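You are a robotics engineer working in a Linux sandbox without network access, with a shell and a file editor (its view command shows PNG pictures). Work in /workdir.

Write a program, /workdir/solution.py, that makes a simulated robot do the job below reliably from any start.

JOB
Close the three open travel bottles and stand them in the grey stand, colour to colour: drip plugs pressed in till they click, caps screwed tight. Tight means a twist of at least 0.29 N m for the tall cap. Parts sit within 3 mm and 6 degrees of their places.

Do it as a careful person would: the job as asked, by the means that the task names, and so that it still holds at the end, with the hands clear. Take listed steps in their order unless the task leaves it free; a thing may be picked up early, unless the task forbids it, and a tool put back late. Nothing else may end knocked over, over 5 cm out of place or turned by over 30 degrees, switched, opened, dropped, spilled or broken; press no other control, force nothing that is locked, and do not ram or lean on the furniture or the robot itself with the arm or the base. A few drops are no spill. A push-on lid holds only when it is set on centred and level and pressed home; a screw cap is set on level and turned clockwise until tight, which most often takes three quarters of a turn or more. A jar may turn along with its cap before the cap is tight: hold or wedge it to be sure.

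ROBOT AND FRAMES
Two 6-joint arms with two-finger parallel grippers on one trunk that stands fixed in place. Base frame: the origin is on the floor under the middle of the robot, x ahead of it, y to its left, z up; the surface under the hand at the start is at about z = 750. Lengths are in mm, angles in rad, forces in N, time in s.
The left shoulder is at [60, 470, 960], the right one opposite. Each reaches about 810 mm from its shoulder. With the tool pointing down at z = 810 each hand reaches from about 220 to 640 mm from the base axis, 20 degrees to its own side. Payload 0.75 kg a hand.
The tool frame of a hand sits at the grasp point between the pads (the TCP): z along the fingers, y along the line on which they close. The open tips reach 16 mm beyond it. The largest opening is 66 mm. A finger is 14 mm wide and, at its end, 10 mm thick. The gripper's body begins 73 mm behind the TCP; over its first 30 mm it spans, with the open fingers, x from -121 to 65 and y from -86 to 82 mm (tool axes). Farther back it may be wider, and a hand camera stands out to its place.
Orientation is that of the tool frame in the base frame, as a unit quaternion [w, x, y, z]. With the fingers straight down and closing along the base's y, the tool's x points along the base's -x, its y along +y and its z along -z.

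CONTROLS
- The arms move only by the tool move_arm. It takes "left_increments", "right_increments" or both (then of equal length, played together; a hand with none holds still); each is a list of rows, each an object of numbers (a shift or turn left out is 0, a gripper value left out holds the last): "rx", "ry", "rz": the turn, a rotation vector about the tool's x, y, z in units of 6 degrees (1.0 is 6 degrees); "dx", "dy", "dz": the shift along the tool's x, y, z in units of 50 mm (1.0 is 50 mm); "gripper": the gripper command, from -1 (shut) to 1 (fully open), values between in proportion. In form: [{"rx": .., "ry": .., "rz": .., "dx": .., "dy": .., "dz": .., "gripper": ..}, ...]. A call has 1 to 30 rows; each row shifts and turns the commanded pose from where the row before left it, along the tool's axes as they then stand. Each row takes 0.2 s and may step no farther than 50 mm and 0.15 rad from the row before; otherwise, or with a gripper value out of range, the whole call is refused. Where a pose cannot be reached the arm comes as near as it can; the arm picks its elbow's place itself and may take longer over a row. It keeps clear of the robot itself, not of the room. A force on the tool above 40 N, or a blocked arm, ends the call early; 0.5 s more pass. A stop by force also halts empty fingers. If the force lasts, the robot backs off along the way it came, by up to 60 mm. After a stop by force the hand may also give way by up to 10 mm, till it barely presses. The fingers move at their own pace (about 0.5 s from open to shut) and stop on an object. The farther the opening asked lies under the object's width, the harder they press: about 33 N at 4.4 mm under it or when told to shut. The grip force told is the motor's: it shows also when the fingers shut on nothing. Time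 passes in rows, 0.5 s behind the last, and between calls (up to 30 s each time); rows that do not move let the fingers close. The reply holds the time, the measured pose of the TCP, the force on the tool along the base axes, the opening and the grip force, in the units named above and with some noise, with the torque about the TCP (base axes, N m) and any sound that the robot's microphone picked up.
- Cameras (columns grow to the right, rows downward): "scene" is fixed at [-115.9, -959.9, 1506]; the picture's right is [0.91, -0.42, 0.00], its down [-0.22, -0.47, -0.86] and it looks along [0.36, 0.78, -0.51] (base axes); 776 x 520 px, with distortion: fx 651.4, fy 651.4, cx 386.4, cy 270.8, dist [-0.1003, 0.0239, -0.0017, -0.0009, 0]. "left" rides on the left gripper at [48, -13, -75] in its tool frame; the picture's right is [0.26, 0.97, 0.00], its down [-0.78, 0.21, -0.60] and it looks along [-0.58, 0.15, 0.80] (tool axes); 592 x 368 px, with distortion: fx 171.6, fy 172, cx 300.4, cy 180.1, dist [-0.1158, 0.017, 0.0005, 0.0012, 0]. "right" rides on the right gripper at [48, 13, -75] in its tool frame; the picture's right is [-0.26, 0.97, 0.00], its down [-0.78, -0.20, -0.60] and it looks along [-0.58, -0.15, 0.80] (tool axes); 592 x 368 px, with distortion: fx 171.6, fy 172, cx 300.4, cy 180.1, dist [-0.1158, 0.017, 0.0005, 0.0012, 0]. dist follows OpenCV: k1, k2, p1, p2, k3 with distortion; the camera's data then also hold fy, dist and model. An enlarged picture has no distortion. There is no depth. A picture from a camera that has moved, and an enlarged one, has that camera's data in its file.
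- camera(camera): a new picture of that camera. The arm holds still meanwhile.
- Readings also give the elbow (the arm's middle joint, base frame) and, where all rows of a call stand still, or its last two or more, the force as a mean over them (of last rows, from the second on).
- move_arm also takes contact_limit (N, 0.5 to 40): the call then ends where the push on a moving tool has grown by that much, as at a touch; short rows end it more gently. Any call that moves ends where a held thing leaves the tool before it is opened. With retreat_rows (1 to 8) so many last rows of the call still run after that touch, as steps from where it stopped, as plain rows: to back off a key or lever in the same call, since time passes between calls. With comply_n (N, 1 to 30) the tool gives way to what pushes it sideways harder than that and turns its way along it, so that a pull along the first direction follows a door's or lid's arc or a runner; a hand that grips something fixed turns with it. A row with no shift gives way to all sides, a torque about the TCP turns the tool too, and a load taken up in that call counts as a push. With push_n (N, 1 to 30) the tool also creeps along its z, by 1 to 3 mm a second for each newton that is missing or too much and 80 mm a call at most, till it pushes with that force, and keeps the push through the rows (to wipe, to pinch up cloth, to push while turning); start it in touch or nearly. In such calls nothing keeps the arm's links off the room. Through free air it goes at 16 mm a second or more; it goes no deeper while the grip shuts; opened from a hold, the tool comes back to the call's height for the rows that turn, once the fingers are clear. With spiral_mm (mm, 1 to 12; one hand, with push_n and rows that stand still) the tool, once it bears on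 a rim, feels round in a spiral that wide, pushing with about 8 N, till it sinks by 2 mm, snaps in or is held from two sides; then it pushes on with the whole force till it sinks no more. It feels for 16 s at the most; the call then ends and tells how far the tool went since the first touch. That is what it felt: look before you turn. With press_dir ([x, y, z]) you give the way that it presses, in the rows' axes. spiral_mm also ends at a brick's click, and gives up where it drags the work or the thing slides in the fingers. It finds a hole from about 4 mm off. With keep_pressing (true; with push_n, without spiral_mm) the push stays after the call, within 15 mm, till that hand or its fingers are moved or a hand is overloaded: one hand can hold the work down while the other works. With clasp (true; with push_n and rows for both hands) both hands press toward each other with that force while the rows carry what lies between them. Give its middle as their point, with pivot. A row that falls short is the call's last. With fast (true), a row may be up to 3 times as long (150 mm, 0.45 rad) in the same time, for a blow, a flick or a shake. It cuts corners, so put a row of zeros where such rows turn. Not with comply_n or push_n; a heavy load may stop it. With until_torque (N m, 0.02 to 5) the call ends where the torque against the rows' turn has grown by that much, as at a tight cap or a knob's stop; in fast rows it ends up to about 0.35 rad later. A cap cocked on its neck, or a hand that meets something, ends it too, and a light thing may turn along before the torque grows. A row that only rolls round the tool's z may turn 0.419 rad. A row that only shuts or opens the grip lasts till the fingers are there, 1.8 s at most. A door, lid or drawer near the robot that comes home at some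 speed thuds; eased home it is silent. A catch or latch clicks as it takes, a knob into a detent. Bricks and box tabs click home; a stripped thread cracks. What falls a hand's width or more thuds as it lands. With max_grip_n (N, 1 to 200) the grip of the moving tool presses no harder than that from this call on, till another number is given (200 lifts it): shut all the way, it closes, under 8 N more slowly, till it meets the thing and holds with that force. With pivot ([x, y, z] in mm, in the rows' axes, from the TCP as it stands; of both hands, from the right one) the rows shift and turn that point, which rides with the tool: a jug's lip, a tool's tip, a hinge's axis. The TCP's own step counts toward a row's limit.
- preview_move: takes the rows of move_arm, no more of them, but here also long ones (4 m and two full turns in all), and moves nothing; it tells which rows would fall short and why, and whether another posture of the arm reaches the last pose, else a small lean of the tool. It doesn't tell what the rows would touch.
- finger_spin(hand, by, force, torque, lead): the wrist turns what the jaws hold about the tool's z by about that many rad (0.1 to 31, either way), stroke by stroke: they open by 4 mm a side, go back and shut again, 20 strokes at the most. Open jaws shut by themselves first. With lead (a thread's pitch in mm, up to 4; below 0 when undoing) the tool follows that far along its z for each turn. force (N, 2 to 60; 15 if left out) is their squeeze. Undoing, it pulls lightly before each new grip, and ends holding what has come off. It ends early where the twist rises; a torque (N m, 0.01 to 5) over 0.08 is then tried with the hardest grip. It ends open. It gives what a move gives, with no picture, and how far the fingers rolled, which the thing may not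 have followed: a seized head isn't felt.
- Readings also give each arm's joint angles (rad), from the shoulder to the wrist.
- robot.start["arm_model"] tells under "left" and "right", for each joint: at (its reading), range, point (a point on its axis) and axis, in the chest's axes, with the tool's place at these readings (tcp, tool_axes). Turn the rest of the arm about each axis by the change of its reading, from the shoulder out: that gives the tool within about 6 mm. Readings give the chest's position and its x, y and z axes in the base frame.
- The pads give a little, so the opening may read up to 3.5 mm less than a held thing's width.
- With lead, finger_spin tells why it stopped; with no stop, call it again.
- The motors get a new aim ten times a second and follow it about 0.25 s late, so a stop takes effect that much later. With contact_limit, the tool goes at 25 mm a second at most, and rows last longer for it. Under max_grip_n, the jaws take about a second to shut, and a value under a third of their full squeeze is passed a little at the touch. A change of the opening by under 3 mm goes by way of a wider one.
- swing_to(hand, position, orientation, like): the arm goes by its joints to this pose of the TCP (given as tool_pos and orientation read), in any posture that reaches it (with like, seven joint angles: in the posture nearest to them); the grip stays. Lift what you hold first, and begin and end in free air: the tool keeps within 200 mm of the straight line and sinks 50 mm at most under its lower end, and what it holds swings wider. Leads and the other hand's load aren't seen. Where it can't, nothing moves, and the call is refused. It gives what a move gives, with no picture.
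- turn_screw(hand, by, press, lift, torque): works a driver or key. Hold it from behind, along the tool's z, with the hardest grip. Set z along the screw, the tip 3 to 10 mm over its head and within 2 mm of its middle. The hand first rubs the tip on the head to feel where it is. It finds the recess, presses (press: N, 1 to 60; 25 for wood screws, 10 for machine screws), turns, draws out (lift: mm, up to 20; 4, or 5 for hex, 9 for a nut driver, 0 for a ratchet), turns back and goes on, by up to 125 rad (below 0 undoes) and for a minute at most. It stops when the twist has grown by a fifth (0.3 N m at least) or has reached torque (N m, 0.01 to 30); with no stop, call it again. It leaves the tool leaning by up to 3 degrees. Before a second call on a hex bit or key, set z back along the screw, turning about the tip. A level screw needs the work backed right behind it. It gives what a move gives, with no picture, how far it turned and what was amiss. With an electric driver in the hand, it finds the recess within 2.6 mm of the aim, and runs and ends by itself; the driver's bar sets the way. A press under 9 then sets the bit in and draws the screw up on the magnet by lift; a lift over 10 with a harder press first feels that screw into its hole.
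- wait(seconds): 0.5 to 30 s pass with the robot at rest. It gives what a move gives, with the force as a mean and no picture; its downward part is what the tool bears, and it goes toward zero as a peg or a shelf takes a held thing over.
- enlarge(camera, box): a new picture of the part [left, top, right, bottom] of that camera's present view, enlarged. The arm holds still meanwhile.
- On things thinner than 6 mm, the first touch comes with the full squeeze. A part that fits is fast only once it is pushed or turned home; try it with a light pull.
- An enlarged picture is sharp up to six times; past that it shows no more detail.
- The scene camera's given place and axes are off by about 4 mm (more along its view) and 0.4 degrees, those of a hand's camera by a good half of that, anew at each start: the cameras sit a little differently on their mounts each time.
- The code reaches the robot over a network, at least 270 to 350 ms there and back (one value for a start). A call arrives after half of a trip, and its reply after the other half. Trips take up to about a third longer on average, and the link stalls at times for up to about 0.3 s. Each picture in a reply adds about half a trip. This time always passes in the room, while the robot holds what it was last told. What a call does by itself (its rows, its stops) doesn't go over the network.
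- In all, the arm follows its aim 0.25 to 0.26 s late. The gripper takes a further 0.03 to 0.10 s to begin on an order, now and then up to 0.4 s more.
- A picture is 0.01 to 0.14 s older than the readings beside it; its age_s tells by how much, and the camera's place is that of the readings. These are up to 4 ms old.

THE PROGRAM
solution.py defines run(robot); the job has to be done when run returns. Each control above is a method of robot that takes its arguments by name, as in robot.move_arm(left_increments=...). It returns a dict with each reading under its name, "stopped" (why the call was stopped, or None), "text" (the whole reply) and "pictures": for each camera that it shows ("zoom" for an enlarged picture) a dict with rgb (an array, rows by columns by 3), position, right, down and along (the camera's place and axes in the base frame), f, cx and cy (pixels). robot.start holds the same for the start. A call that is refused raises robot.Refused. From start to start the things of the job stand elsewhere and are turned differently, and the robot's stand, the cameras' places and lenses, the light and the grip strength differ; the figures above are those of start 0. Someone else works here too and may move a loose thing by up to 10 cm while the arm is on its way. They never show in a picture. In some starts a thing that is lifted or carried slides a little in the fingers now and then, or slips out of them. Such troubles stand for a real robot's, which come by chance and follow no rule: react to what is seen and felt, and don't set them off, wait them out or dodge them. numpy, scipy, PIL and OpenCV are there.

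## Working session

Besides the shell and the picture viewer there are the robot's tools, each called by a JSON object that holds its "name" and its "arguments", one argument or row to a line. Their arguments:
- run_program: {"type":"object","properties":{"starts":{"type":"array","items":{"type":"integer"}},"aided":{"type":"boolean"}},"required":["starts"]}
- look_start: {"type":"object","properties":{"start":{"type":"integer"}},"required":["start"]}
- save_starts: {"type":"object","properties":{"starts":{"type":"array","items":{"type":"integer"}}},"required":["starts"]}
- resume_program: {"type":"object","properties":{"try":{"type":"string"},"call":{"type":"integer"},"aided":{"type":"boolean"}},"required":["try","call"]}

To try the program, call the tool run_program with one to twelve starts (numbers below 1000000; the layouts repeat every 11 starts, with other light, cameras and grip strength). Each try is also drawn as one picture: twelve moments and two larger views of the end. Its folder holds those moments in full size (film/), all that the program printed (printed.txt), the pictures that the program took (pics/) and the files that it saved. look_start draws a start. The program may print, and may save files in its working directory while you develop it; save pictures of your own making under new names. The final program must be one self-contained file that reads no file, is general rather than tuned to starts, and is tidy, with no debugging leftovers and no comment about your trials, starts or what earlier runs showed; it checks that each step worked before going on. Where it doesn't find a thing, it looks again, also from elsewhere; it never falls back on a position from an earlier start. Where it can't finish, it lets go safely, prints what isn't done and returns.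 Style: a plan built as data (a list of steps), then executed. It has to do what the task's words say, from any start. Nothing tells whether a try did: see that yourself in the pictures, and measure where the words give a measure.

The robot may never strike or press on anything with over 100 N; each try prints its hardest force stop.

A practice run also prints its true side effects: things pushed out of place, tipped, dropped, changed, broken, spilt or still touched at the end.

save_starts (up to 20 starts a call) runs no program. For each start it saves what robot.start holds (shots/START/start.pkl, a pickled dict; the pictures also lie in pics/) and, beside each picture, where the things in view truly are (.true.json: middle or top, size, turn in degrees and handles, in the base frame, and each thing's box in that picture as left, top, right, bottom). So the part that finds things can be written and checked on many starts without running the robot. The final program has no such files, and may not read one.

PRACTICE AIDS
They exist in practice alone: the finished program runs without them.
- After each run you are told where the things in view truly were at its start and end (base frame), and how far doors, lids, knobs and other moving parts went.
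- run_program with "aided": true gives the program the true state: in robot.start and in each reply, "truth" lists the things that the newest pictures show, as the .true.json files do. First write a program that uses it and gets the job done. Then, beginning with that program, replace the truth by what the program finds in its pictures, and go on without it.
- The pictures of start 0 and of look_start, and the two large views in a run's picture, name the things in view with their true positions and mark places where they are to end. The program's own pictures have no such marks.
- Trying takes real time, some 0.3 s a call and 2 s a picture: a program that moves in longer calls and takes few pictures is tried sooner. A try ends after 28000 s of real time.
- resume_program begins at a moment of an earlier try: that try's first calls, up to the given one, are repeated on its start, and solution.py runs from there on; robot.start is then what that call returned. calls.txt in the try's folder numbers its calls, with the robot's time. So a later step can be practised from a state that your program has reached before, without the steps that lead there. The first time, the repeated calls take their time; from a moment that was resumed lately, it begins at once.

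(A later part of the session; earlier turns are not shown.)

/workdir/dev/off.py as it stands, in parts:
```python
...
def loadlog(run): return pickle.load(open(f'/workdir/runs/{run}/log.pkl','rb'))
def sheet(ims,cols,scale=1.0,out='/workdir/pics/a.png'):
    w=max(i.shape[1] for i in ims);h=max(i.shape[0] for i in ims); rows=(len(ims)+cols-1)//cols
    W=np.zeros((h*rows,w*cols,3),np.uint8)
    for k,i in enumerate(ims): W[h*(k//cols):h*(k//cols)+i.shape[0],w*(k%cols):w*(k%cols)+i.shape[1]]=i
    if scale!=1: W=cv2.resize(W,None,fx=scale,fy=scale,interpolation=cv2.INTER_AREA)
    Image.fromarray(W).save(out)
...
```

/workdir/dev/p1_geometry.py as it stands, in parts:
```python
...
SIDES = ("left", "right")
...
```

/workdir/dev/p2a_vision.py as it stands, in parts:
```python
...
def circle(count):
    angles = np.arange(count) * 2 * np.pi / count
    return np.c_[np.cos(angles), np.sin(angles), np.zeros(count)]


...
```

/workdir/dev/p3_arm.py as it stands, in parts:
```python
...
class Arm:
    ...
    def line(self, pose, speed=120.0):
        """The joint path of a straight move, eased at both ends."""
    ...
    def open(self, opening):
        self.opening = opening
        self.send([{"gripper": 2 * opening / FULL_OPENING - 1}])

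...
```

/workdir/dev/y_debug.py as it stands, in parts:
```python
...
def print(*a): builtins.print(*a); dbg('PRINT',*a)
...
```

```bash
cd /workdir/runs; for r in 013_start0 013_start5; do echo == $r; grep "line_up ->\|sink ->\|press ->\|screw ->\|STEP s[te][at]\|STEP press\|>>" $r/debug.txt | cut -c1-110 | awk '/STEP set the blue cap/&&R=="013_start5"{skip=1;print;next} /STEP/{skip=0} !skip' R=$r; done; grep -n "left g\|right g" 013_start0/debug.txt | head -0; sed -n '219,228p;246,252p' 013_start0/calls.txt
```

```text
== 013_start0
[124 218] STEP stand the green bottle in its hole
[145 253]    line_up -> rise 21.3 F [ 0.8 -2.1  0.4] off [-0.5  0.1]
[151 260]    sink -> rise 1.0 F [ 0.3 -0.3  6.5] off [ 0.5 -1.8]
[155 265] STEP press the green drip plug in till it clicks
[186 313]    line_up -> rise 9.1 F [-2.   2.8  1. ] off [-0.1  0.9]
[190 318]    >> snap 
[190 318]    sink -> rise 0.8 F [ 0.4 -1.6  8.9] off [ 1.8 -3.8]
[190 318]    press -> rise 0.8 F [ 0.4 -1.6  8.9] off 
[194 323] STEP set the green cap on its bottle
[309 539]    line_up -> rise 15.5 F [-0.1 -2.9  0.8] off [0.2 0.4]
[314 546]    sink -> rise 0.1 F [-3.4 -6.2 10.8] off [-0.1  0.6]
[390 667]    screw -> 442
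[397 679] STEP stand the pink bottle in its hole
[431 735]    line_up -> rise 23.6 F [ 0.4 -0.7  2.3] off [ 0.3 -0.6]
[437 742]    sink -> rise 0.9 F [ 0.1 -0.7  6.6] off [ 0.7 -1.9]
[441 748] STEP press the pink drip plug in till it clicks
[462 784]    line_up -> rise 10.3 F [0.4 0.9 1.3] off [-0.1 -0.4]
[466 789]    sink -> rise 0.9 F [ 0.2 -0.9  8.6] off [1.9 3. ]
[467 791]    >> snap 
[467 791]    press -> rise -0.2 F [-0.6 -2.  12.3] off 
[471 795] STEP set the pink cap on its bottle
[498 836]    line_up -> rise 16.0 F [-0.6 -0.4  1.7] off [-0.   0.1]
[503 842]    sink -> rise 0.4 F [-1.3 -1.9  9.7] off [0.4 0.9]
[588 976]    screw -> 450
[595 985] STEP stand the blue bottle in its hole
[629 1043]    line_up -> rise 21.9 F [-2.5  1.1  1.1] off [-1.4  0.7]
[632 1047]    sink -> rise 15.9 F [-0.6  0.1  3.1] off [-0.6 -0.2]
[652 1074]    line_up -> rise 22.7 F [-3.   2.   0.7] off [-1.2  0.8]
[655 1078]    sink -> rise 16.6 F [-2.   3.6  8.7] off [ 0.2 -1.5]
[665 1090]    line_up -> rise 24.2 F [ 0.4 -0.7  1.3] off [-0.3  0.3]
[671 1098]    sink -> rise 0.5 F [1.2 1.3 7.8] off [-1.3 -0.4]
[675 1102] STEP press the blue drip plug in till it clicks
[701 1147]    line_up -> rise 10.6 F [0.3 1.6 0.7] off [0.1 0.2]
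[705 1152]    sink -> rise 0.8 F [0.6 0.7 8. ] off [1.6 2.3]
[706 1153]    >> snap 
[706 1153]    press -> rise -0.4 F [-2.2 -3.6 10.9] off 
[710 1158] STEP set the blue cap on its bottle
[732 1196]    line_up -> rise 14.7 F [ 0.  -0.1  1.5] off [-0.4  0.3]
[737 1202]    sink -> rise 0.1 F [-0.5 -1.9 11.9] off [ 0.4 -1.3]
[818 1325]    screw -> 450
== 013_start5
[121 227] STEP stand the blue bottle in its hole
[141 258]    line_up -> rise 22.5 F [-0.2 -0.6  0.8] off [-0.4  0.2]
[147 266]    sink -> rise 0.3 F [-1.   1.2  8. ] off [ 0.2 -0. ]
[151 271] STEP press the blue drip plug in till it clicks
[173 308]    line_up -> rise 10.8 F [ 1.1 -0.1  1.5] off [0.1 0.6]
[177 313]    >> snap 
[177 313]    sink -> rise -0.3 F [-0.4  1.4 10. ] off [ 1.5 -1.4]
[177 313]    press -> rise -0.3 F [-0.4  1.4 10. ] off 
[181 318] STEP set the blue cap on its bottle
[606 999] STEP stand the pink bottle in its hole
[640 1056]    line_up -> rise 23.1 F [-0.6  0.7  1. ] off [0.4 0.3]
[647 1066]    sink -> rise -0.4 F [-4.2  1.1 10.3] off [ 1.  -0.8]
[651 1071] STEP press the pink drip plug in till it clicks
[671 1104]    line_up -> rise 10.6 F [ 1.6 -1.4  1. ] off [0.2 0.5]
[675 1109]    >> snap 
[675 1109]    sink -> rise -0.2 F [ 0.6  0.  13.1] off [ 1.9 -1.5]
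[675 1109]    press -> rise -0.2 F [ 0.6  0.  13.1] off 
[679 1114] STEP set the pink cap on its bottle
[713 1169]    line_up -> rise 17.5 F [-0.6 -0.9  0.3] off [ 2.7 -0.2]
[718 1176]    sink -> rise 0.2 F [-0.8  0.4 12. ] off [ 2.  -2.6]
[798 1307]    screw -> 465
[805 1317] STEP stand the green bottle in its hole
[835 1370]    line_up -> rise 21.6 F [ 1.7 -1.5  1.5] off [0.2 0.3]
[837 1373]    sink -> rise 20.4 F [-1.5  0.   7. ] off [4.2 2.1]
[857 1402]    line_up -> rise 24.6 F [ 1.4 -1.2  0.8] off [ 0.3 -2. ]
[859 1405]    sink -> rise 19.8 F [ 2.2 -2.7 11.1] off [ 5.1 -0.1]
[874 1427]    line_up -> rise 23.0 F [-1.1  0.5  1.4] off [0.1 0.3]
[876 1430]    sink -> rise 20.0 F [-0.8  1.9  7. ] off [4.5 0.2]
[896 1460]    line_up -> rise 22.5 F [-2.4  3.3  0.1] off [-0.7  0.8]
[898 1462]    sink -> rise 20.0 F [-2.2  4.3  6.8] off [6.7 0.7]
[908 1477]    line_up -> rise 22.9 F [-0.4  0.1  1.3] off [0.3 0.5]
[911 1481]    sink -> rise 15.9 F [ 0.3 -3.5 10.4] off [ 1.9 -1.9]
[931 1512]    line_up -> rise 21.7 F [-0.7  0.6  0.7] off [-1.9  1.1]
[937 1520]    sink -> rise 0.2 F [-2.2  2.   7.3] off [1.9 1. ]
[941 1526] STEP press the green drip plug in till it clicks
[973 1583]    line_up -> rise 10.7 F [0.7 1.6 1.7] off [-0.5  0.3]
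[977 1589]    sink -> rise 0.6 F [-1.5 -1.9  6.2] off [1.8 2.6]
[978 1590]    >> snap 
[978 1590]    press -> rise -0.4 F [-0.8  1.  11.3] off 
[982 1596] STEP set the green cap on its bottle
[1016 1650]    line_up -> rise 13.7 F [ 0.1 -0.6  1.1] off [-0.8 -0.5]
[1021 1657]    sink -> rise -0.2 F [-0.1 -1.7  6.9] off [0.8 1.2]
[1096 1775]    screw -> 435
219 373.6 s enlarge
220 378.8 s move_arm
221 380.4 s wait
222 381.7 s wait
223 387.8 s move_arm
224 388.1 s camera
225 388.6 s camera
226 389.1 s enlarge
227 394.7 s move_arm
228 396.4 s move_arm
246 430.8 s move_arm
247 433.1 s move_arm
248 434.7 s wait
249 436.0 s wait
250 442.4 s move_arm
251 444.2 s swing_to
252 444.6 s enlarge
```

```bash
cd /workdir/runs; awk '/STEP stand the green/{f=1} /\[877 /{f=0} f' 013_start5/debug.txt | cut -c1-170 | grep -v "  rec " | sed -n '2,3p;12,75p'
```

```text
[808 1317] PLAN toward_seat the green bottle left g0 lean 0 hd -30 c 0.0+0.0 to [383.6  36.1 762. ] g0 sweep 0 []
[811 1329]   go  close_in
[825 1354]   seat [386.1  37.4 762. ] stand [389.3  97.3] 86.9
[825 1354]   go  line_up
[826 1356]       go l n2 z 871.2 e [-0.9 -1.2 -0.4] [-0.  -0.1 -0.4] F [-2.2  3.1 -0.1]
[827 1358]       go l n3 z 861.9 e [ 0.7 -0.2  1.3] [ 0.  -0.2  0.3] F [ 0.5 -1.3  1.1]
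[828 1359]       go l n2 z 857.0 e [2.3 0.8 0.4] [ 0.  -0.2  0.3] F [ 0.8 -1.   1.1]
[829 1361]       go l n2 z 854.0 e [2.1 1.  0.9] [-0.1 -0.1  0.2] F [ 0.8 -1.2  1.2]
[830 1362]       go l n2 z 849.4 e [ 2.6  2.1 -0.3] [0.1 0.  0.2] F [-1.9  1.1  0.1]
[831 1364]       go l n3 z 872.7 e [-0.1  0.3  1.1] [0.2 0.1 0. ] F [ 0.  -0.8 -3. ]
[832 1365]       go l n3 z 862.4 e [ 1.  -0.9  1.8] [-0.3 -0.3  0.2] F [-0.5 -0.3  1.5]
[833 1367]       go l n2 z 857.0 e [3.  1.1 0.4] [-0.1 -0.3  0.5] F [-0.4 -0.9  1.2]
[834 1368]       go l n2 z 851.5 e [ 2.6  1.5 -1.7] [0.  0.1 0.3] F [ 0.9 -0.4  1.3]
[835 1370]       go l n2 z 848.2 e [ 0.3  0.3 -1.4] [-0.1  0.1  0.3] F [ 1.7 -1.5  1.5]
[835 1370]    line_up -> rise 21.6 F [ 1.7 -1.5  1.5] off [0.2 0.3]
[835 1370]   go  sink
[836 1371]       go l n2 z 846.9 e [4.1 2.4 1.8] [-0.1 -0.2  0.4] F [ 0.  -1.5  0.8]
[837 1373]       go l n2 z 847.0 e [3.8 2.2 6.3] [-0.  -0.3  0.2] F [-1.5  0.   7. ]
[837 1373]    sink -> rise 20.4 F [-1.5  0.   7. ] off [4.2 2.1]
[841 1378]   load 1.00/1 dfoot [0.6 0.1 0. ] dtilt 0.6 w 34.0 the green bottle at [384.1  36.8 851.5] tilt 0.6 az -83 | err [-2.9 -2.7  0.5] tilt 1 yaw 165
[842 1378]   seat [386.   37.3 762. ] stand [389.2  97.2] 86.9
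[842 1378]   go  line_up
[843 1381]       go l n2 z 872.7 e [-0.6 -0.5  1. ] [-0.1  0.   0. ] F [ 1.3 -5.2 -2.2]
[844 1383]       go l n3 z 863.2 e [ 0.2 -0.6  2.5] [-0.2 -0.  -0.1] F [-0.4 -0.6  1.5]
[845 1384]       go l n2 z 858.8 e [3.  1.4 2.1] [-0.2 -0.  -0. ] F [ 0.1 -0.1  1. ]
[846 1385]       go l n2 z 852.0 e [ 2.3  1.6 -1.2] [0.1 0.2 0.1] F [-1.3  1.6  0.2]
[847 1387]       go l n2 z 848.4 e [-0.5 -0.7 -1.3] [-0.1  0.1 -0.2] F [ 1.7 -2.   0.6]
[848 1388]       go l n3 z 872.0 e [ 0.8 -1.4  0.4] [-0.1 -0.2  0.1] F [ 0.8 -0.1 -3.1]
[849 1390]       go l n3 z 863.6 e [ 1.4 -1.2  2.9] [-0.3 -0.1  0.4] F [1.  0.2 1.5]
[850 1392]       go l n2 z 858.0 e [3.1 0.2 1.3] [-0.2 -0.4  0.3] F [-0.5 -1.4  1.5]
[851 1393]       go l n2 z 853.9 e [3.2 0.7 0.7] [-0.  -0.1  0.2] F [-2.1  1.5 -0.2]
[852 1394]       go l n2 z 848.5 e [ 2.7  1.  -1.3] [-0.1 -0.1  0.2] F [ 1.5 -2.7  0.4]
[853 1396]       go l n3 z 872.8 e [ 2.  -1.   1.1] [-0.4  0.   0.2] F [-0.1  0.2 -2.6]
[854 1398]       go l n3 z 863.7 e [ 0.5 -1.   3. ] [ 0.  -0.3  0. ] F [0.9 1.1 0.7]
[855 1399]       go l n2 z 857.7 e [4.7 1.6 1. ] [-0.1 -0.1  0.5] F [-1.2  0.9  0.9]
[856 1401]       go l n2 z 854.8 e [4.3 0.8 1.6] [-0.3 -0.1 -0. ] F [-0.9 -0.5  0.7]
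[857 1402]       go l n2 z 851.3 e [ 0.2 -1.6  1.6] [-0.4 -0.1 -0.1] F [ 1.4 -1.2  0.8]
[857 1402]    line_up -> rise 24.6 F [ 1.4 -1.2  0.8] off [ 0.3 -2. ]
[857 1402]   go  sink
[858 1403]       go l n2 z 846.6 e [4.4 1.7 1.4] [-0.1 -0.2  0.5] F [-2.2  2.7  1.7]
[859 1405]       go l n2 z 846.6 e [4.6 0.4 5.8] [-0.5 -0.4  0.5] F [ 2.2 -2.7 11.1]
[859 1405]    sink -> rise 19.8 F [ 2.2 -2.7 11.1] off [ 5.1 -0.1]
[863 1410]   load 1.00/1 dfoot [ 1.4  0.  -0.1] dtilt 1.2 w 34.0 the green bottle at [383.3  37.5 851.5] tilt 1.9 az -75 | err [-2.6 -1.9 -0.5] tilt 2 yaw 165
[864 1410]   seat [386.   37.3 762. ] stand [389.2  97.2] 86.9
[864 1410]   go  line_up
[865 1413]       go l n2 z 872.1 e [-0.  -1.3  0.4] [-0.3 -0.4 -0.2] F [ 4.1 -7.  -1.6]
[866 1415]       go l n3 z 860.8 e [-0.5  0.4  0.2] [ 0.1  0.1 -0.2] F [-2.7  2.4  0.9]
[867 1416]       go l n2 z 857.3 e [3.5 0.9 0.6] [-0.4 -0.2  0.3] F [ 1.  -0.8  0.8]
[868 1418]       go l n2 z 854.4 e [2.7 0.9 1.2] [-0.3 -0.3  0.3] F [0.4 0.  2.2]
[869 1419]       go l n2 z 847.1 e [-0.3  1.2 -2.6] [0.4 0.4 0.2] F [-3.8  4.6  0.1]
[870 1421]       go l n3 z 870.6 e [ 1.2 -0.2 -1.1] [ 0.1 -0.1  0.2] F [ 0.3 -1.3 -2.5]
[871 1423]       go l n3 z 863.0 e [ 0.3 -1.7  2.3] [-0.2 -0.2  0.2] F [0.6 0.  0.9]
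[872 1424]       go l n2 z 857.2 e [4.5 1.3 0.5] [-0.2 -0.2  0.5] F [-1.4  1.3  1.2]
[873 1425]       go l n2 z 853.9 e [2.5 1.1 0.7] [-0.  -0.1  0.4] F [ 0.4 -1.1  1.7]
[874 1427]       go l n2 z 849.6 e [ 0.1  0.3 -0. ] [ 0.   0.1 -0.1] F [-1.1  0.5  1.4]
[874 1427]    line_up -> rise 23.0 F [-1.1  0.5  1.4] off [0.1 0.3]
[874 1427]   go  sink
[875 1428]       go l n2 z 846.8 e [3.6 1.4 1.7] [-0.1 -0.1  0.5] F [-0.7  0.   4. ]
[876 1430]       go l n2 z 846.7 e [4.2 0.5 6. ] [-0.3 -0.3  0.5] F [-0.8  1.9  7. ]
[876 1430]    sink -> rise 20.0 F [-0.8  1.9  7. ] off [4.5 0.2]
[880 1435]   load 1.00/1 dfoot [ 1.1  0.1 -0. ] dtilt 1.0 w 34.0 the green bottle at [383.9  38.3 851.4] tilt 3.0 az -79 | err [-2.1 -2.1 -0.6] tilt 3 yaw 165
[881 1435]   seat [386.   37.7 762. ] stand [389.2  97.7] 86.9
[881 1435]   go  line_up
[882 1438]       go l n2 z 871.9 e [ 0.7 -0.8  0.1] [-0.1  0.1  0. ] F [ 6.  -7.  -1.5]
[883 1439]       go l n3 z 862.3 e [ 1.  -1.3  1.5] [-0.4 -0.   0. ] F [ 1.  -0.6  2. ]
[884 1441]       go l n2 z 857.6 e [3.9 1.  0.8] [-0.3 -0.3  0. ] F [-1.   0.3  1.5]
```

```bash
cd /workdir/dev && cat > f3.py <<'E'
from off import *
np.set_printoptions(precision=1,linewidth=220)
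run=sys.argv[1]; a,b=int(sys.argv[2]),int(sys.argv[3])
prev=None
for e in loadlog(run):
    if e['tag']=='follow':
        if a<=e['call']<=b:
            print(e['call'],'want',(e['target']-prev['joints'])*1e3,'err',(e['joints']-e['target'])*1e3,'lead',(e['aim']-e['target'])*1e3,'way',e['way'].astype(int),'trim0',e['trim'][:,0]*1e3)
        prev=e
E
python3 f3.py 013_start5 826 859
```

```text
826 want [-4.1  2.6 -6.7 -3.3  8.6  2.4] err [ 2.9  0.9 -0.3 -1.  -2.1 -3.3] lead [  7.1 -17.3  -5.7  -4.4  -1.6   4.8] way [-1  1 -1 -1  1 -1] trim0 [ 8.9 10.2]
827 want [ -3.1   8.8  19.4   0.9 -26.6   3.5] err [ 0.6 -0.2 -4.1 -4.   2.3  6.3] lead [  5.7 -17.7   8.3  -4.   -7.5  16.4] way [-1  1  1 -1 -1  1] trim0 [8.9 9.9]
828 want [  0.    4.   10.5   2.6 -12.5  -5.3] err [-3.3  1.  -3.3 -2.8  0.6  3.1] lead [  0.  -17.6   8.4  -0.6  -8.6   4.8] way [ 0  1  1  1 -1 -1] trim0 [8.9 9.9]
829 want [ 0.   2.5  8.6  9.7 -9.4 -7.7] err [-4.  -1.7  0.3 -0.3 -1.2  0.3] lead [  0.  -18.2   8.4   1.   -9.    2.9] way [ 0  1  1  1 -1 -1] trim0 [8.9 9.9]
830 want [ 0.   5.3  4.8  8.7 -7.5 -6. ] err [-5.5  1.1 -1.3 -1.3  2.3 -1.4] lead [  0.  -17.2   8.3   1.2  -8.2   2.7] way [ 0  1  1  1 -1 -1] trim0 [8.9 9.9]
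831 want [ 12.5 -21.7 -34.4 -12.6  54.2  10.7] err [ 0.2  1.1 -5.7 -0.9  8.4  1. ] lead [ 13.4 -47.9  -5.7  -4.   -0.5  13.9] way [ 1 -1 -1 -1  1  1] trim0 [8.8 9.9]
832 want [ -0.4   8.5  24.8   0.9 -37.2  -0.9] err [ 0.  -1.9 -2.4 -1.7 -2.2  4.6] lead [  5.4 -17.9   8.3  -3.5  -9.6  13.3] way [-1  1  1 -1 -1  1] trim0 [8.8 9.9]
833 want [ 0.   5.8  8.8  1.5 -8.  -4.4] err [-4.5  0.2 -1.7 -3.3 -1.7  4.1] lead [  0.  -16.9   8.4  -3.5  -8.5   3.6] way [ 0  1  1 -1 -1 -1] trim0 [8.8 9.9]
834 want [  0.    3.3   7.   12.8  -7.1 -10.5] err [-5.6  3.5 -0.9  0.5 -1.6  0.1] lead [  0.  -17.    8.4   2.   -7.5   1.1] way [ 0  1  1  1 -1 -1] trim0 [8.8 9.9]
835 want [ 9.8  0.2  6.1 -9.8 -7.1  6.1] err [-1.3  0.7  3.4  1.3 -4.5  4.1] lead [ 13.3 -19.1   8.4  -3.5  -6.5  13.3] way [ 1  1  1 -1 -1  1] trim0 [9.6 9.9]
836 want [ 0.   4.1  2.8  1.2 -6.5 -5.9] err [-8.  -4.   1.4 -1.5 -1.  -1.3] lead [  0.  -19.1   6.4  -4.3  -3.8   1.1] way [ 0  1  1 -1 -1 -1] trim0 [9.6 9.9]
837 want [  0.    9.    4.4  18.4  -9.9 -10.5] err [-6.1 -8.9 -4.9 -4.6 10.  -1.3] lead [  0.  -19.1   6.4   1.7  -3.8   1.1] way [ 0  1  1  1 -1 -1] trim0 [9.6 9.9]
838 want [ 15.5  -7.  -15.9 -14.9  26.9  14.8] err [-1.   4.3 -7.7 -1.   5.  -0.6] lead [ 14.1 -47.9  -5.6  -4.3  -3.   10.9] way [ 1 -1 -1 -1  1  1] trim0 [10.1  9.9]
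839 want [  1.3 -16.3 -13.8   1.   28.5   0.4] err [ -0.5   7.  -12.6  -0.7   6.4   1.6] lead [ 14.6 -47.9  -5.7  -3.8  -5.5  11.2] way [ 1 -1 -1 -1  1  1] trim0 [10.3  9.9]
840 want [ 3.9 -9.3 17.4  2.  -6.9  1.6] err [ 0.4 -0.1 -5.4 -2.1  1.8  3.3] lead [ 14.8 -47.8   6.2   1.7  -3.8  11.2] way [ 1 -1  1  1 -1  1] trim0 [10.1  9.9]
843 want [-4.8 -8.6 10.9  4.8 -9.5 -8.2] err [ 1.  -1.8 -0.   1.3  0.5  1. ] lead [  5.4 -47.7   8.3   2.7  -4.7   1.1] way [-1 -1  1  1 -1 -1] trim0 [10.1  9.4]
844 want [ -1.2  11.7  18.8  -1.3 -29.2  -1. ] err [-0.3 -2.5 -3.8  1.9  3.  -2.2] lead [  4.9 -19.1   8.3   2.1  -5.    0.6] way [-1  1  1  1 -1 -1] trim0 [10.1  9.5]
845 want [  0.    6.5  10.   -1.5 -13.2   2. ] err [-6.4 -2.6 -2.5  1.5  1.7 -7.3] lead [  0.  -17.8   8.4   2.1  -6.5   0.6] way [ 0  1  1  1 -1 -1] trim0 [10.1  9.5]
846 want [  0.    6.1   7.6  12.  -10.5  -2. ] err [-5.7  3.6 -2.8  2.   2.1 -4.7] lead [  0.  -16.2   8.4   2.1  -7.5   0.6] way [ 0  1  1  1 -1 -1] trim0 [10.1  9.5]
847 want [ 12.2   0.1   7.9 -16.  -10.9  14.3] err [ 0.6  1.8  1.1  2.3 -3.9 -4. ] lead [ 14.6 -18.4   8.4  -3.8  -8.8  11.2] way [ 1  1  1 -1 -1  1] trim0 [9.7 9.5]
848 want [ -0.2 -22.9 -36.3  -2.2  60.1   4. ] err [ 1.2  4.5 -9.5 -2.9  1.7  2.7] lead [ 14.2 -46.9  -5.7  -5.2  -8.1  13.6] way [ 1 -1 -1 -1  1  1] trim0 [9.7 9.5]
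849 want [ -1.4   5.4  28.3   2.9 -30.3  -2.7] err [ -1.4   0.6 -10.9   1.8   4.9   4.8] lead [  5.  -18.4   7.7   0.9  -6.5  12.2] way [-1  1  1  1 -1  1] trim0 [ 9.7 10.2]
850 want [  0.    3.3  17.2   1.  -15.1  -6.7] err [-3.5  0.8 -5.8 -3.8 -0.9  2.9] lead [  0.  -18.7   8.4   0.   -9.    0.6] way [ 0  1  1  1 -1 -1] trim0 [ 9.7 10.2]
851 want [ 0.   2.8 11.  11.1 -7.9 -7.8] err [-4.8  2.8 -7.8 -1.7  2.8 -0.3] lead [  0.  -19.2   8.4   0.   -8.4  -1.2] way [ 0  1  1  1 -1 -1] trim0 [ 9.7 10.2]
852 want [  0.    0.8  12.7  12.  -11.5  -6.9] err [-4.8  2.2  0.3 -0.4 -5.1 -1.7] lead [  0.  -19.5   8.4   1.  -10.1  -1. ] way [ 0  1  1  1 -1 -1] trim0 [ 9.7 10.2]
853 want [ 14.7 -23.1 -35.4 -19.8  61.3  15.7] err [ -3.3   3.9 -11.1   4.1   2.4  -1.1] lead [ 14.2 -47.8  -5.7  -3.7  -8.9  12.2] way [ 1 -1 -1 -1  1  1] trim0 [11.4 10.2]
854 want [  3.1   6.   29.8  -4.1 -31.    1.1] err [  2.   -0.  -10.1  -4.7   7.8   3.2] lead [ 15.9 -19.5   8.2  -5.7  -7.1  12.7] way [ 1  1  1 -1 -1  1] trim0 [10.4 10.2]
855 want [  0.    3.9  16.4   0.3 -18.   -0.2] err [-8.5  3.3 -9.7 -0.5  4.4  0. ] lead [  0.  -19.5   8.4  -3.4  -9.6  12.7] way [ 0  1  1 -1 -1  1] trim0 [10.4 10.2]
856 want [  0.    0.2  14.8  18.5 -13.2 -12.3] err [-7.6  1.2 -7.9  1.5  0.9 -8.3] lead [  0.  -19.5   8.4   1.3 -12.3   0.1] way [ 0  1  1  1 -1 -1] trim0 [10.4 10.2]
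857 want [ 13.9   2.5  13.  -15.1  -9.6  17.6] err [ 0.6 -1.5 -2.8  2.3 -2.6 -1.1] lead [ 14.9 -19.5   8.4  -3.4 -12.8  12.7] way [ 1  1  1 -1 -1  1] trim0 [10.1 10.2]
858 want [ 0.   6.4  8.9 -3.7 -8.4  2.1] err [-7.8  0.4 -5.5 -1.1  1.8  1.8] lead [  0.  -18.6   8.4  -4.7 -11.3  13.4] way [ 0  1  1 -1 -1  1] trim0 [10.1 10.2]
859 want [  0.    4.6  11.2  17.8 -12.6 -13.6] err [-6.5 -6.7 -7.2 -1.9  2.6  3.5] lead [  0.  -18.6   8.5   0.4 -11.3   3.1] way [ 0  1  1  1 -1 -1] trim0 [10.1 10.2]
```

```bash
cd /workdir/dev && cat > f4.py <<'E'
from off import *
import matplotlib; matplotlib.use('Agg'); import matplotlib.pyplot as P
runs=sys.argv[1:]
fig,ax=P.subplots(6,2*len(runs),figsize=(20,11))
for r,run in enumerate(runs):
    L=[e for e in loadlog(run) if e['tag']=='follow']
    sw=[int(l.split()[0]) for l in open(f'/workdir/runs/{run}/calls.txt') if 'swing_to' in l]
    for s,side in enumerate(SIDES):
        E=[e for e in L if e['side']==side]; c=[e['call'] for e in E]
        for j in range(6):
            a=ax[j,2*r+s]; a.plot(c,[e['trim'][0,j]*1e3 for e in E],'r.-',ms=2); a.plot(c,[e['trim'][1,j]*1e3 for e in E],'b.-',ms=2); a.plot(c,[e['joints'][j]*5 for e in E],'g.',ms=1); a.set_ylim(-13,13); a.set_title(f'{run[4:]} {side} j{j}',fontsize=8)
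            for x in sw: a.axvline(x,color='k',lw=.3)
P.tight_layout(); P.savefig('/workdir/pics/a.png',dpi=80)
E
python3 f4.py 013_start0 013_start1 013_start5
```

```text
Traceback (most recent call last):
  File "/workdir/dev/f4.py", line 2, in <module>
    import matplotlib; matplotlib.use('Agg'); import matplotlib.pyplot as P
    ^^^^^^^^^^^^^^^^^
ModuleNotFoundError: No module named 'matplotlib'
```

```bash
cd /workdir/dev && cat > f4.py <<'E'
from off import *
runs=sys.argv[1:]
ims=[]
for j in range(6):
  for r,run in enumerate(runs):
    L=[e for e in loadlog(run) if e['tag']=='follow']
    sw=[int(l.split()[0]) for l in open(f'/workdir/runs/{run}/calls.txt') if 'swing_to' in l]; N=L[-1]['call']
    for s,side in enumerate(SIDES):
        E=[e for e in L if e['side']==side]; im=np.full((140,300,3),255,np.uint8)
        X=lambda c:int(c/N*295); Y=lambda v:int(70-v*5)
        cv2.line(im,(0,70),(300,70),(150,150,150)); cv2.rectangle(im,(0,0),(299,139),(0,0,0))
        for x in sw: cv2.line(im,(X(x),0),(X(x),140),(200,200,200))
        for e in E:
            for v,c in((e['trim'][0,j]*1e3,(255,0,0)),(e['trim'][1,j]*1e3,(0,0,255)),(e['joints'][j]*5,(0,170,0))): cv2.circle(im,(X(e['call']),Y(v)),1,c,-1)
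        cv2.putText(im,f'{run[4:]} {side} j{j}',(3,12),0,.4,(0,0,0)); ims.append(im)
sheet(ims,2*len(runs))
E
python3 f4.py 013_start0 013_start1 013_start5 && echo ok
```

```text
ok
```

View /workdir/pics/a.png

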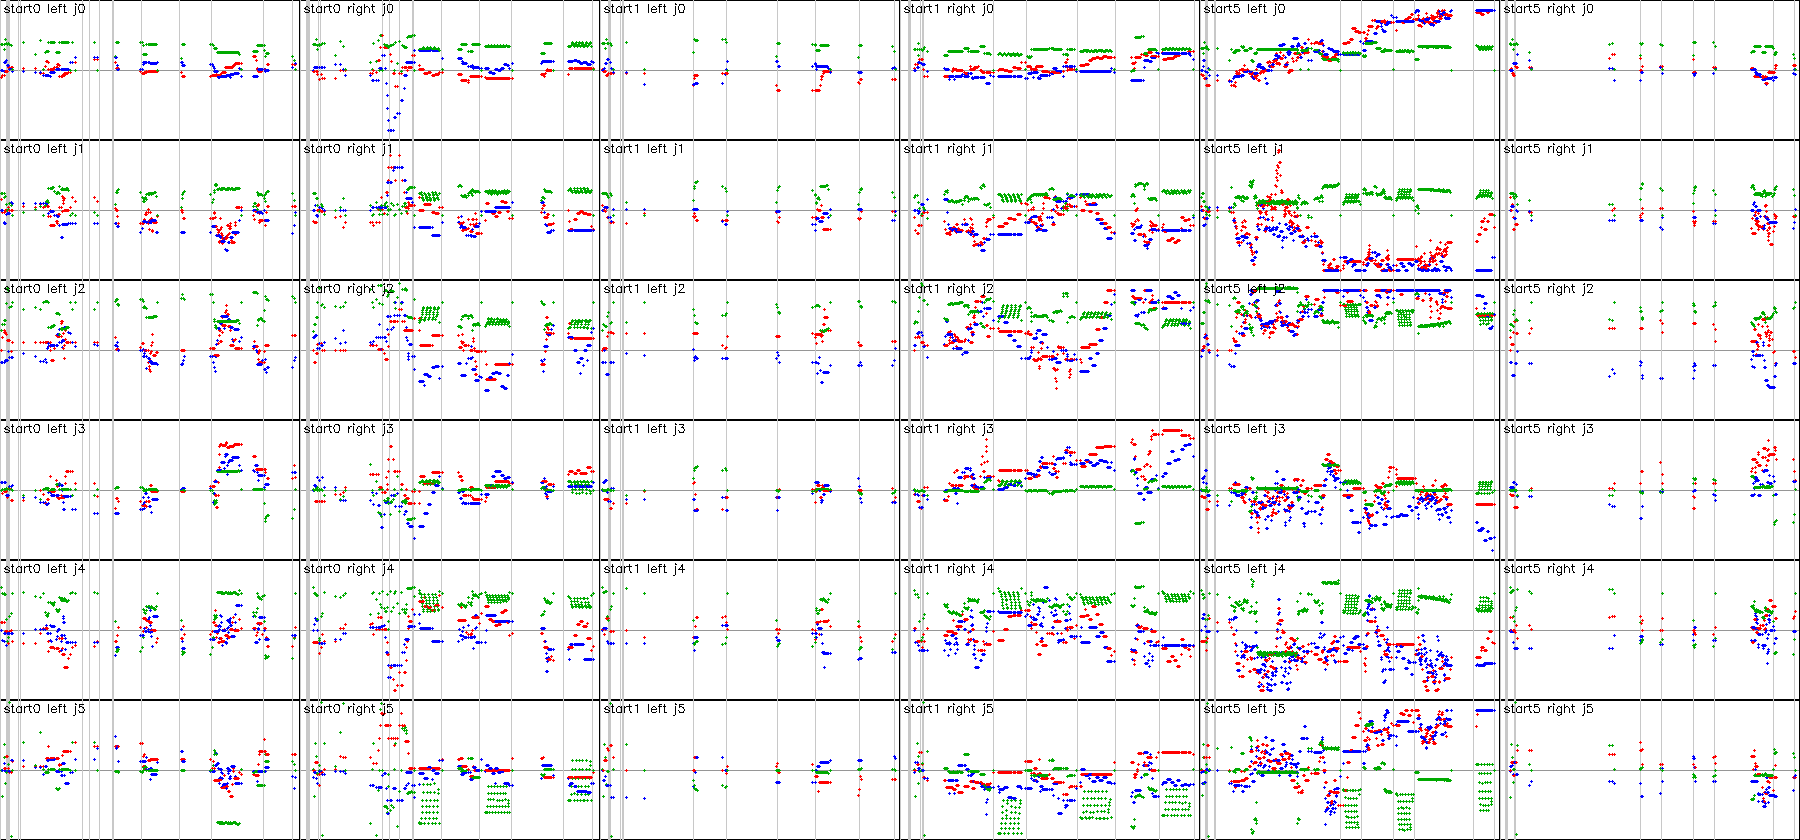

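```bash
cd /workdir/dev && cat > f5.py <<'E'
from off import *
np.set_printoptions(precision=2,linewidth=220)
for run in sys.argv[1:]:
  for e in loadlog(run):
    if e['tag']=='follow' and abs(e['joints']-e['target']).max()>0.035 and not e['push']:
        print(run,e['call'],e['side'],'n',e['n'],'target',e['target'],'err',(e['joints']-e['target']),e['err'][:3].round())
E
python3 f5.py 013_start0 013_start1 013_start5 011_start0 011_start1 011_start5; cat p1_geometry.py | sed -n '95,192p'
```

```text
013_start0 220 right n 11 target [ 1.22  0.1   2.59 -0.94  0.7  -0.74] err [-0.04 -0.02  0.    0.03 -0.03 -0.07] [ 3. -1.  1.]
013_start0 224 right n 25 target [ 0.   -0.22  1.91 -0.    1.45 -0.  ] err [-0.02  0.06 -0.04  0.01  0.02 -0.02] [ 9. -4. -6.]
013_start0 228 right n 13 target [ 1.43  0.    2.56 -0.94  1.06  2.48] err [-0.05 -0.03  0.01  0.   -0.04 -0.05] [ 5. -2.  0.]
013_start0 229 right n 5 target [ 1.43  0.27  2.57 -1.1   0.91  2.78] err [-0.04 -0.11  0.01  0.05 -0.   -0.12] [ 3. -0. 18.]
013_start0 233 right n 14 target [ 0.   -0.22  1.91 -0.    1.45 -0.  ] err [-0.02  0.05 -0.1   0.    0.08 -0.02] [10. -5. 13.]
013_start0 248 right n 11 target [ 0.92  0.    2.23 -0.29  0.31 -0.73] err [ 0.01 -0.02 -0.02 -0.03  0.03  0.06] [ 2.  4. 12.]
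013_start0 250 right n 10 target [ 0.88  0.16  2.31 -0.26 -0.65  0.17] err [ 0.03 -0.12 -0.07 -0.27  0.67 -0.33] [ -7. -39. -30.]
013_start0 255 right n 14 target [ 0.97  0.17  2.37 -0.45  0.85 -1.5 ] err [ 0.   -0.14 -0.01 -0.52  0.68 -0.14] [ 56. -94. 142.]
013_start0 281 right n 12 target [ 1.23  0.06  2.66 -0.98  0.68 -0.7 ] err [-0.08 -0.05 -0.01  0.11 -0.03 -0.15] [ 3. -1.  6.]
013_start0 285 right n 25 target [ 0.   -0.22  1.91 -0.    1.45 -0.  ] err [-0.07  0.09 -0.06  0.04  0.03 -0.02] [ 12. -12.  -8.]
013_start0 322 right n 4 target [ 1.39  0.86  1.27 -1.16  1.71 -0.95] err [ 0.    0.05 -0.01  0.01 -0.02  0.05] [ -0.   1. -26.]
013_start0 323 right n 25 target [ 0.   -0.22  1.91 -0.    1.45 -0.  ] err [-0.01  0.01  0.1   0.02 -0.11 -0.02] [ -2.  -1. -32.]


def inverse(pose):
    return frame(pose[:3, :3].T, -pose[:3, :3].T @ pose[:3, 3])


def carry(pose, points):
    return np.asarray(points) @ pose[:3, :3].T + pose[:3, 3]


def shifted(pose, shift):
    return frame(pose[:3, :3], pose[:3, 3] + shift)


def nudge(six):
    """A small pose change given as a shift and a rotation vector."""
    return frame(rot(six[3:]), six[:3])


def gap(pose, target):
    """Shift and rotation vector from one pose to another, in the axes they are given in."""
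    return np.r_[target[:3, 3] - pose[:3, 3], turn_of(target[:3, :3] @ pose[:3, :3].T)]


def blend(pose, target, share):
    step = gap(pose, target) * share
    return frame(rot(step[3:]) @ pose[:3, :3], pose[:3, 3] + step[:3])


def hand_axes(heading, lean=0.0, roll=0.0):
    """Tool axes with the fingers down, swung by `lean` toward `heading`, then rolled."""
    return rot_z(heading) @ rot_y(np.pi - lean) @ rot_z(roll)


# ---------------------------------------------------------------- kinematics

class Chain:
    """Closed-form kinematics of one arm, built from the robot's own description of it."""

    JOINTS = [0, 1, 3, 4, 5, 6]

    def __init__(self, model, chest):
        at = np.array(model["at"])[self.JOINTS]
        points = np.array(model["point"])[self.JOINTS]
        upper = points[2] - points[1]
        self.limits = np.array(model["range"])[self.JOINTS]
        self.sign = np.sign(model["axis"][0][2])
        self.upper = norm(upper)
        self.fore = norm(points[4] - points[2])
        self.hand = norm(model["tcp"] - points[4])
        self.kink = np.arccos(upper[2] / self.upper) - at[1]
        self.base = chest @ frame(np.eye(3), points[1])
        self.zero = np.zeros(6)
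        self.twist = np.eye(3)
        axes = chest[:3, :3] @ np.array(model["tool_axes"]).T
        self.twist = rot_z(turn_of(self.pose(at)[:3, :3].T @ axes)[2])

    @property
    def shoulder(self):
        return self.base[:3, 3]

    def links(self, joints):
        """The elbow, the wrist and the tool's pose."""
        q = joints + self.zero
        plane = self.base[:3, :3] @ rot_z(self.sign * q[0])
        elbow = self.shoulder + plane @ rot_y(q[1] + self.kink)[:, 2] * self.upper
        fore = plane @ rot_y(q[1] + q[2])
        wrist = elbow + fore[:, 2] * self.fore
        tool = fore @ rot_z(self.sign * q[3]) @ rot_y(q[4]) @ rot_z(self.sign * q[5]) @ self.twist
        return elbow, wrist, frame(tool, wrist + tool[:, 2] * self.hand)

    def pose(self, joints):
        return self.links(joints)[2]

    def jacobian(self, joints):
        here = self.pose(joints)
        return np.array([gap(here, self.pose(joints + step)) / 1e-4 for step in np.eye(6) * 1e-4]).T

    def solve(self, pose, least_bend=0.2):
        """Joints for a pose with the elbow up and the forearm unflipped, or None."""
        local = inverse(self.base) @ pose
        wrist = local[:3, 3] - local[:3, 2] * self.hand
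        cosine = (wrist @ wrist - self.upper ** 2 - self.fore ** 2) / (2 * self.upper * self.fore)
        if not -0.8 < cosine < np.cos(least_bend):
            return None
        bend = np.arccos(cosine)
        heading = bearing(wrist)
        lean = np.arctan2(np.hypot(*wrist[:2]), wrist[2]) - np.arctan2(
            self.fore * np.sin(bend), self.upper + self.fore * cosine)
        rest = (rot_z(heading) @ rot_y(lean + bend)).T @ local[:3, :3] @ self.twist.T
        swivel = (np.arctan2(rest[1, 2], rest[0, 2]) + np.pi / 2) % np.pi - np.pi / 2
        rest = rot_z(-swivel) @ rest
        pitch = np.arctan2(rest[0, 2], rest[2, 2])
        roll = np.arctan2(rest[1, 0], rest[1, 1])
        q = np.array([self.sign * heading, lean - self.kink, bend + self.kink,
                      self.sign * swivel, pitch, self.sign * roll]) - self.zero
        inside = (q > self.limits[:, 0] + 0.04) & (q < self.limits[:, 1] - 0.04)
        return q if inside.all() else None
```

```bash
cd /workdir/runs; for r in 013_start0 013_start1 013_start5; do grep -B5 "screw ->" $r/debug.txt | grep -o "M -\?[0-9.]* other -\?[0-9.]*\|screw -> .*" | tr '\n' ';' | sed 's/screw -> \([0-9]*\);/ => \1\n/g; s/other //g'; done; grep -h ">>" 013*/debug.txt | awk '{print $4,$5,$6}' | sort | uniq -c
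```

```text
M 0.09 -0.06;M 0.07 -0.02;M 0.11 -0.06;M 0.39 -0.32;M 0.55 -0.48; => 442
M 0.26 -0.17;M 0.39 -0.25;M 0.63 -0.53; => 450
M 0.07 0.02;M 0.04 0.02;M 0.18 -0.08;M 0.23 -0.15;M 0.54 -0.43; => 450
M 0.10 -0.02;M 0.11 0.04;M 0.34 -0.26;M 0.46 -0.32;M 0.52 -0.41; => 450
M 0.30 -0.17;M 0.36 -0.21;M 0.32 -0.22;M 0.34 -0.30;M 0.64 -0.50; => 465
M 0.22 -0.09;M 0.22 -0.22;M 0.68 -0.53; => 450
M 0.20 -0.13;M 0.27 -0.10;M 0.48 -0.37; => 457
M 0.37 -0.27;M 0.35 -0.30;M 0.51 -0.35; => 465
M 0.09 0.04;M 0.08 -0.02;M 0.20 -0.05;M 0.36 -0.24;M 0.54 -0.34; => 435
      9 snap  
```

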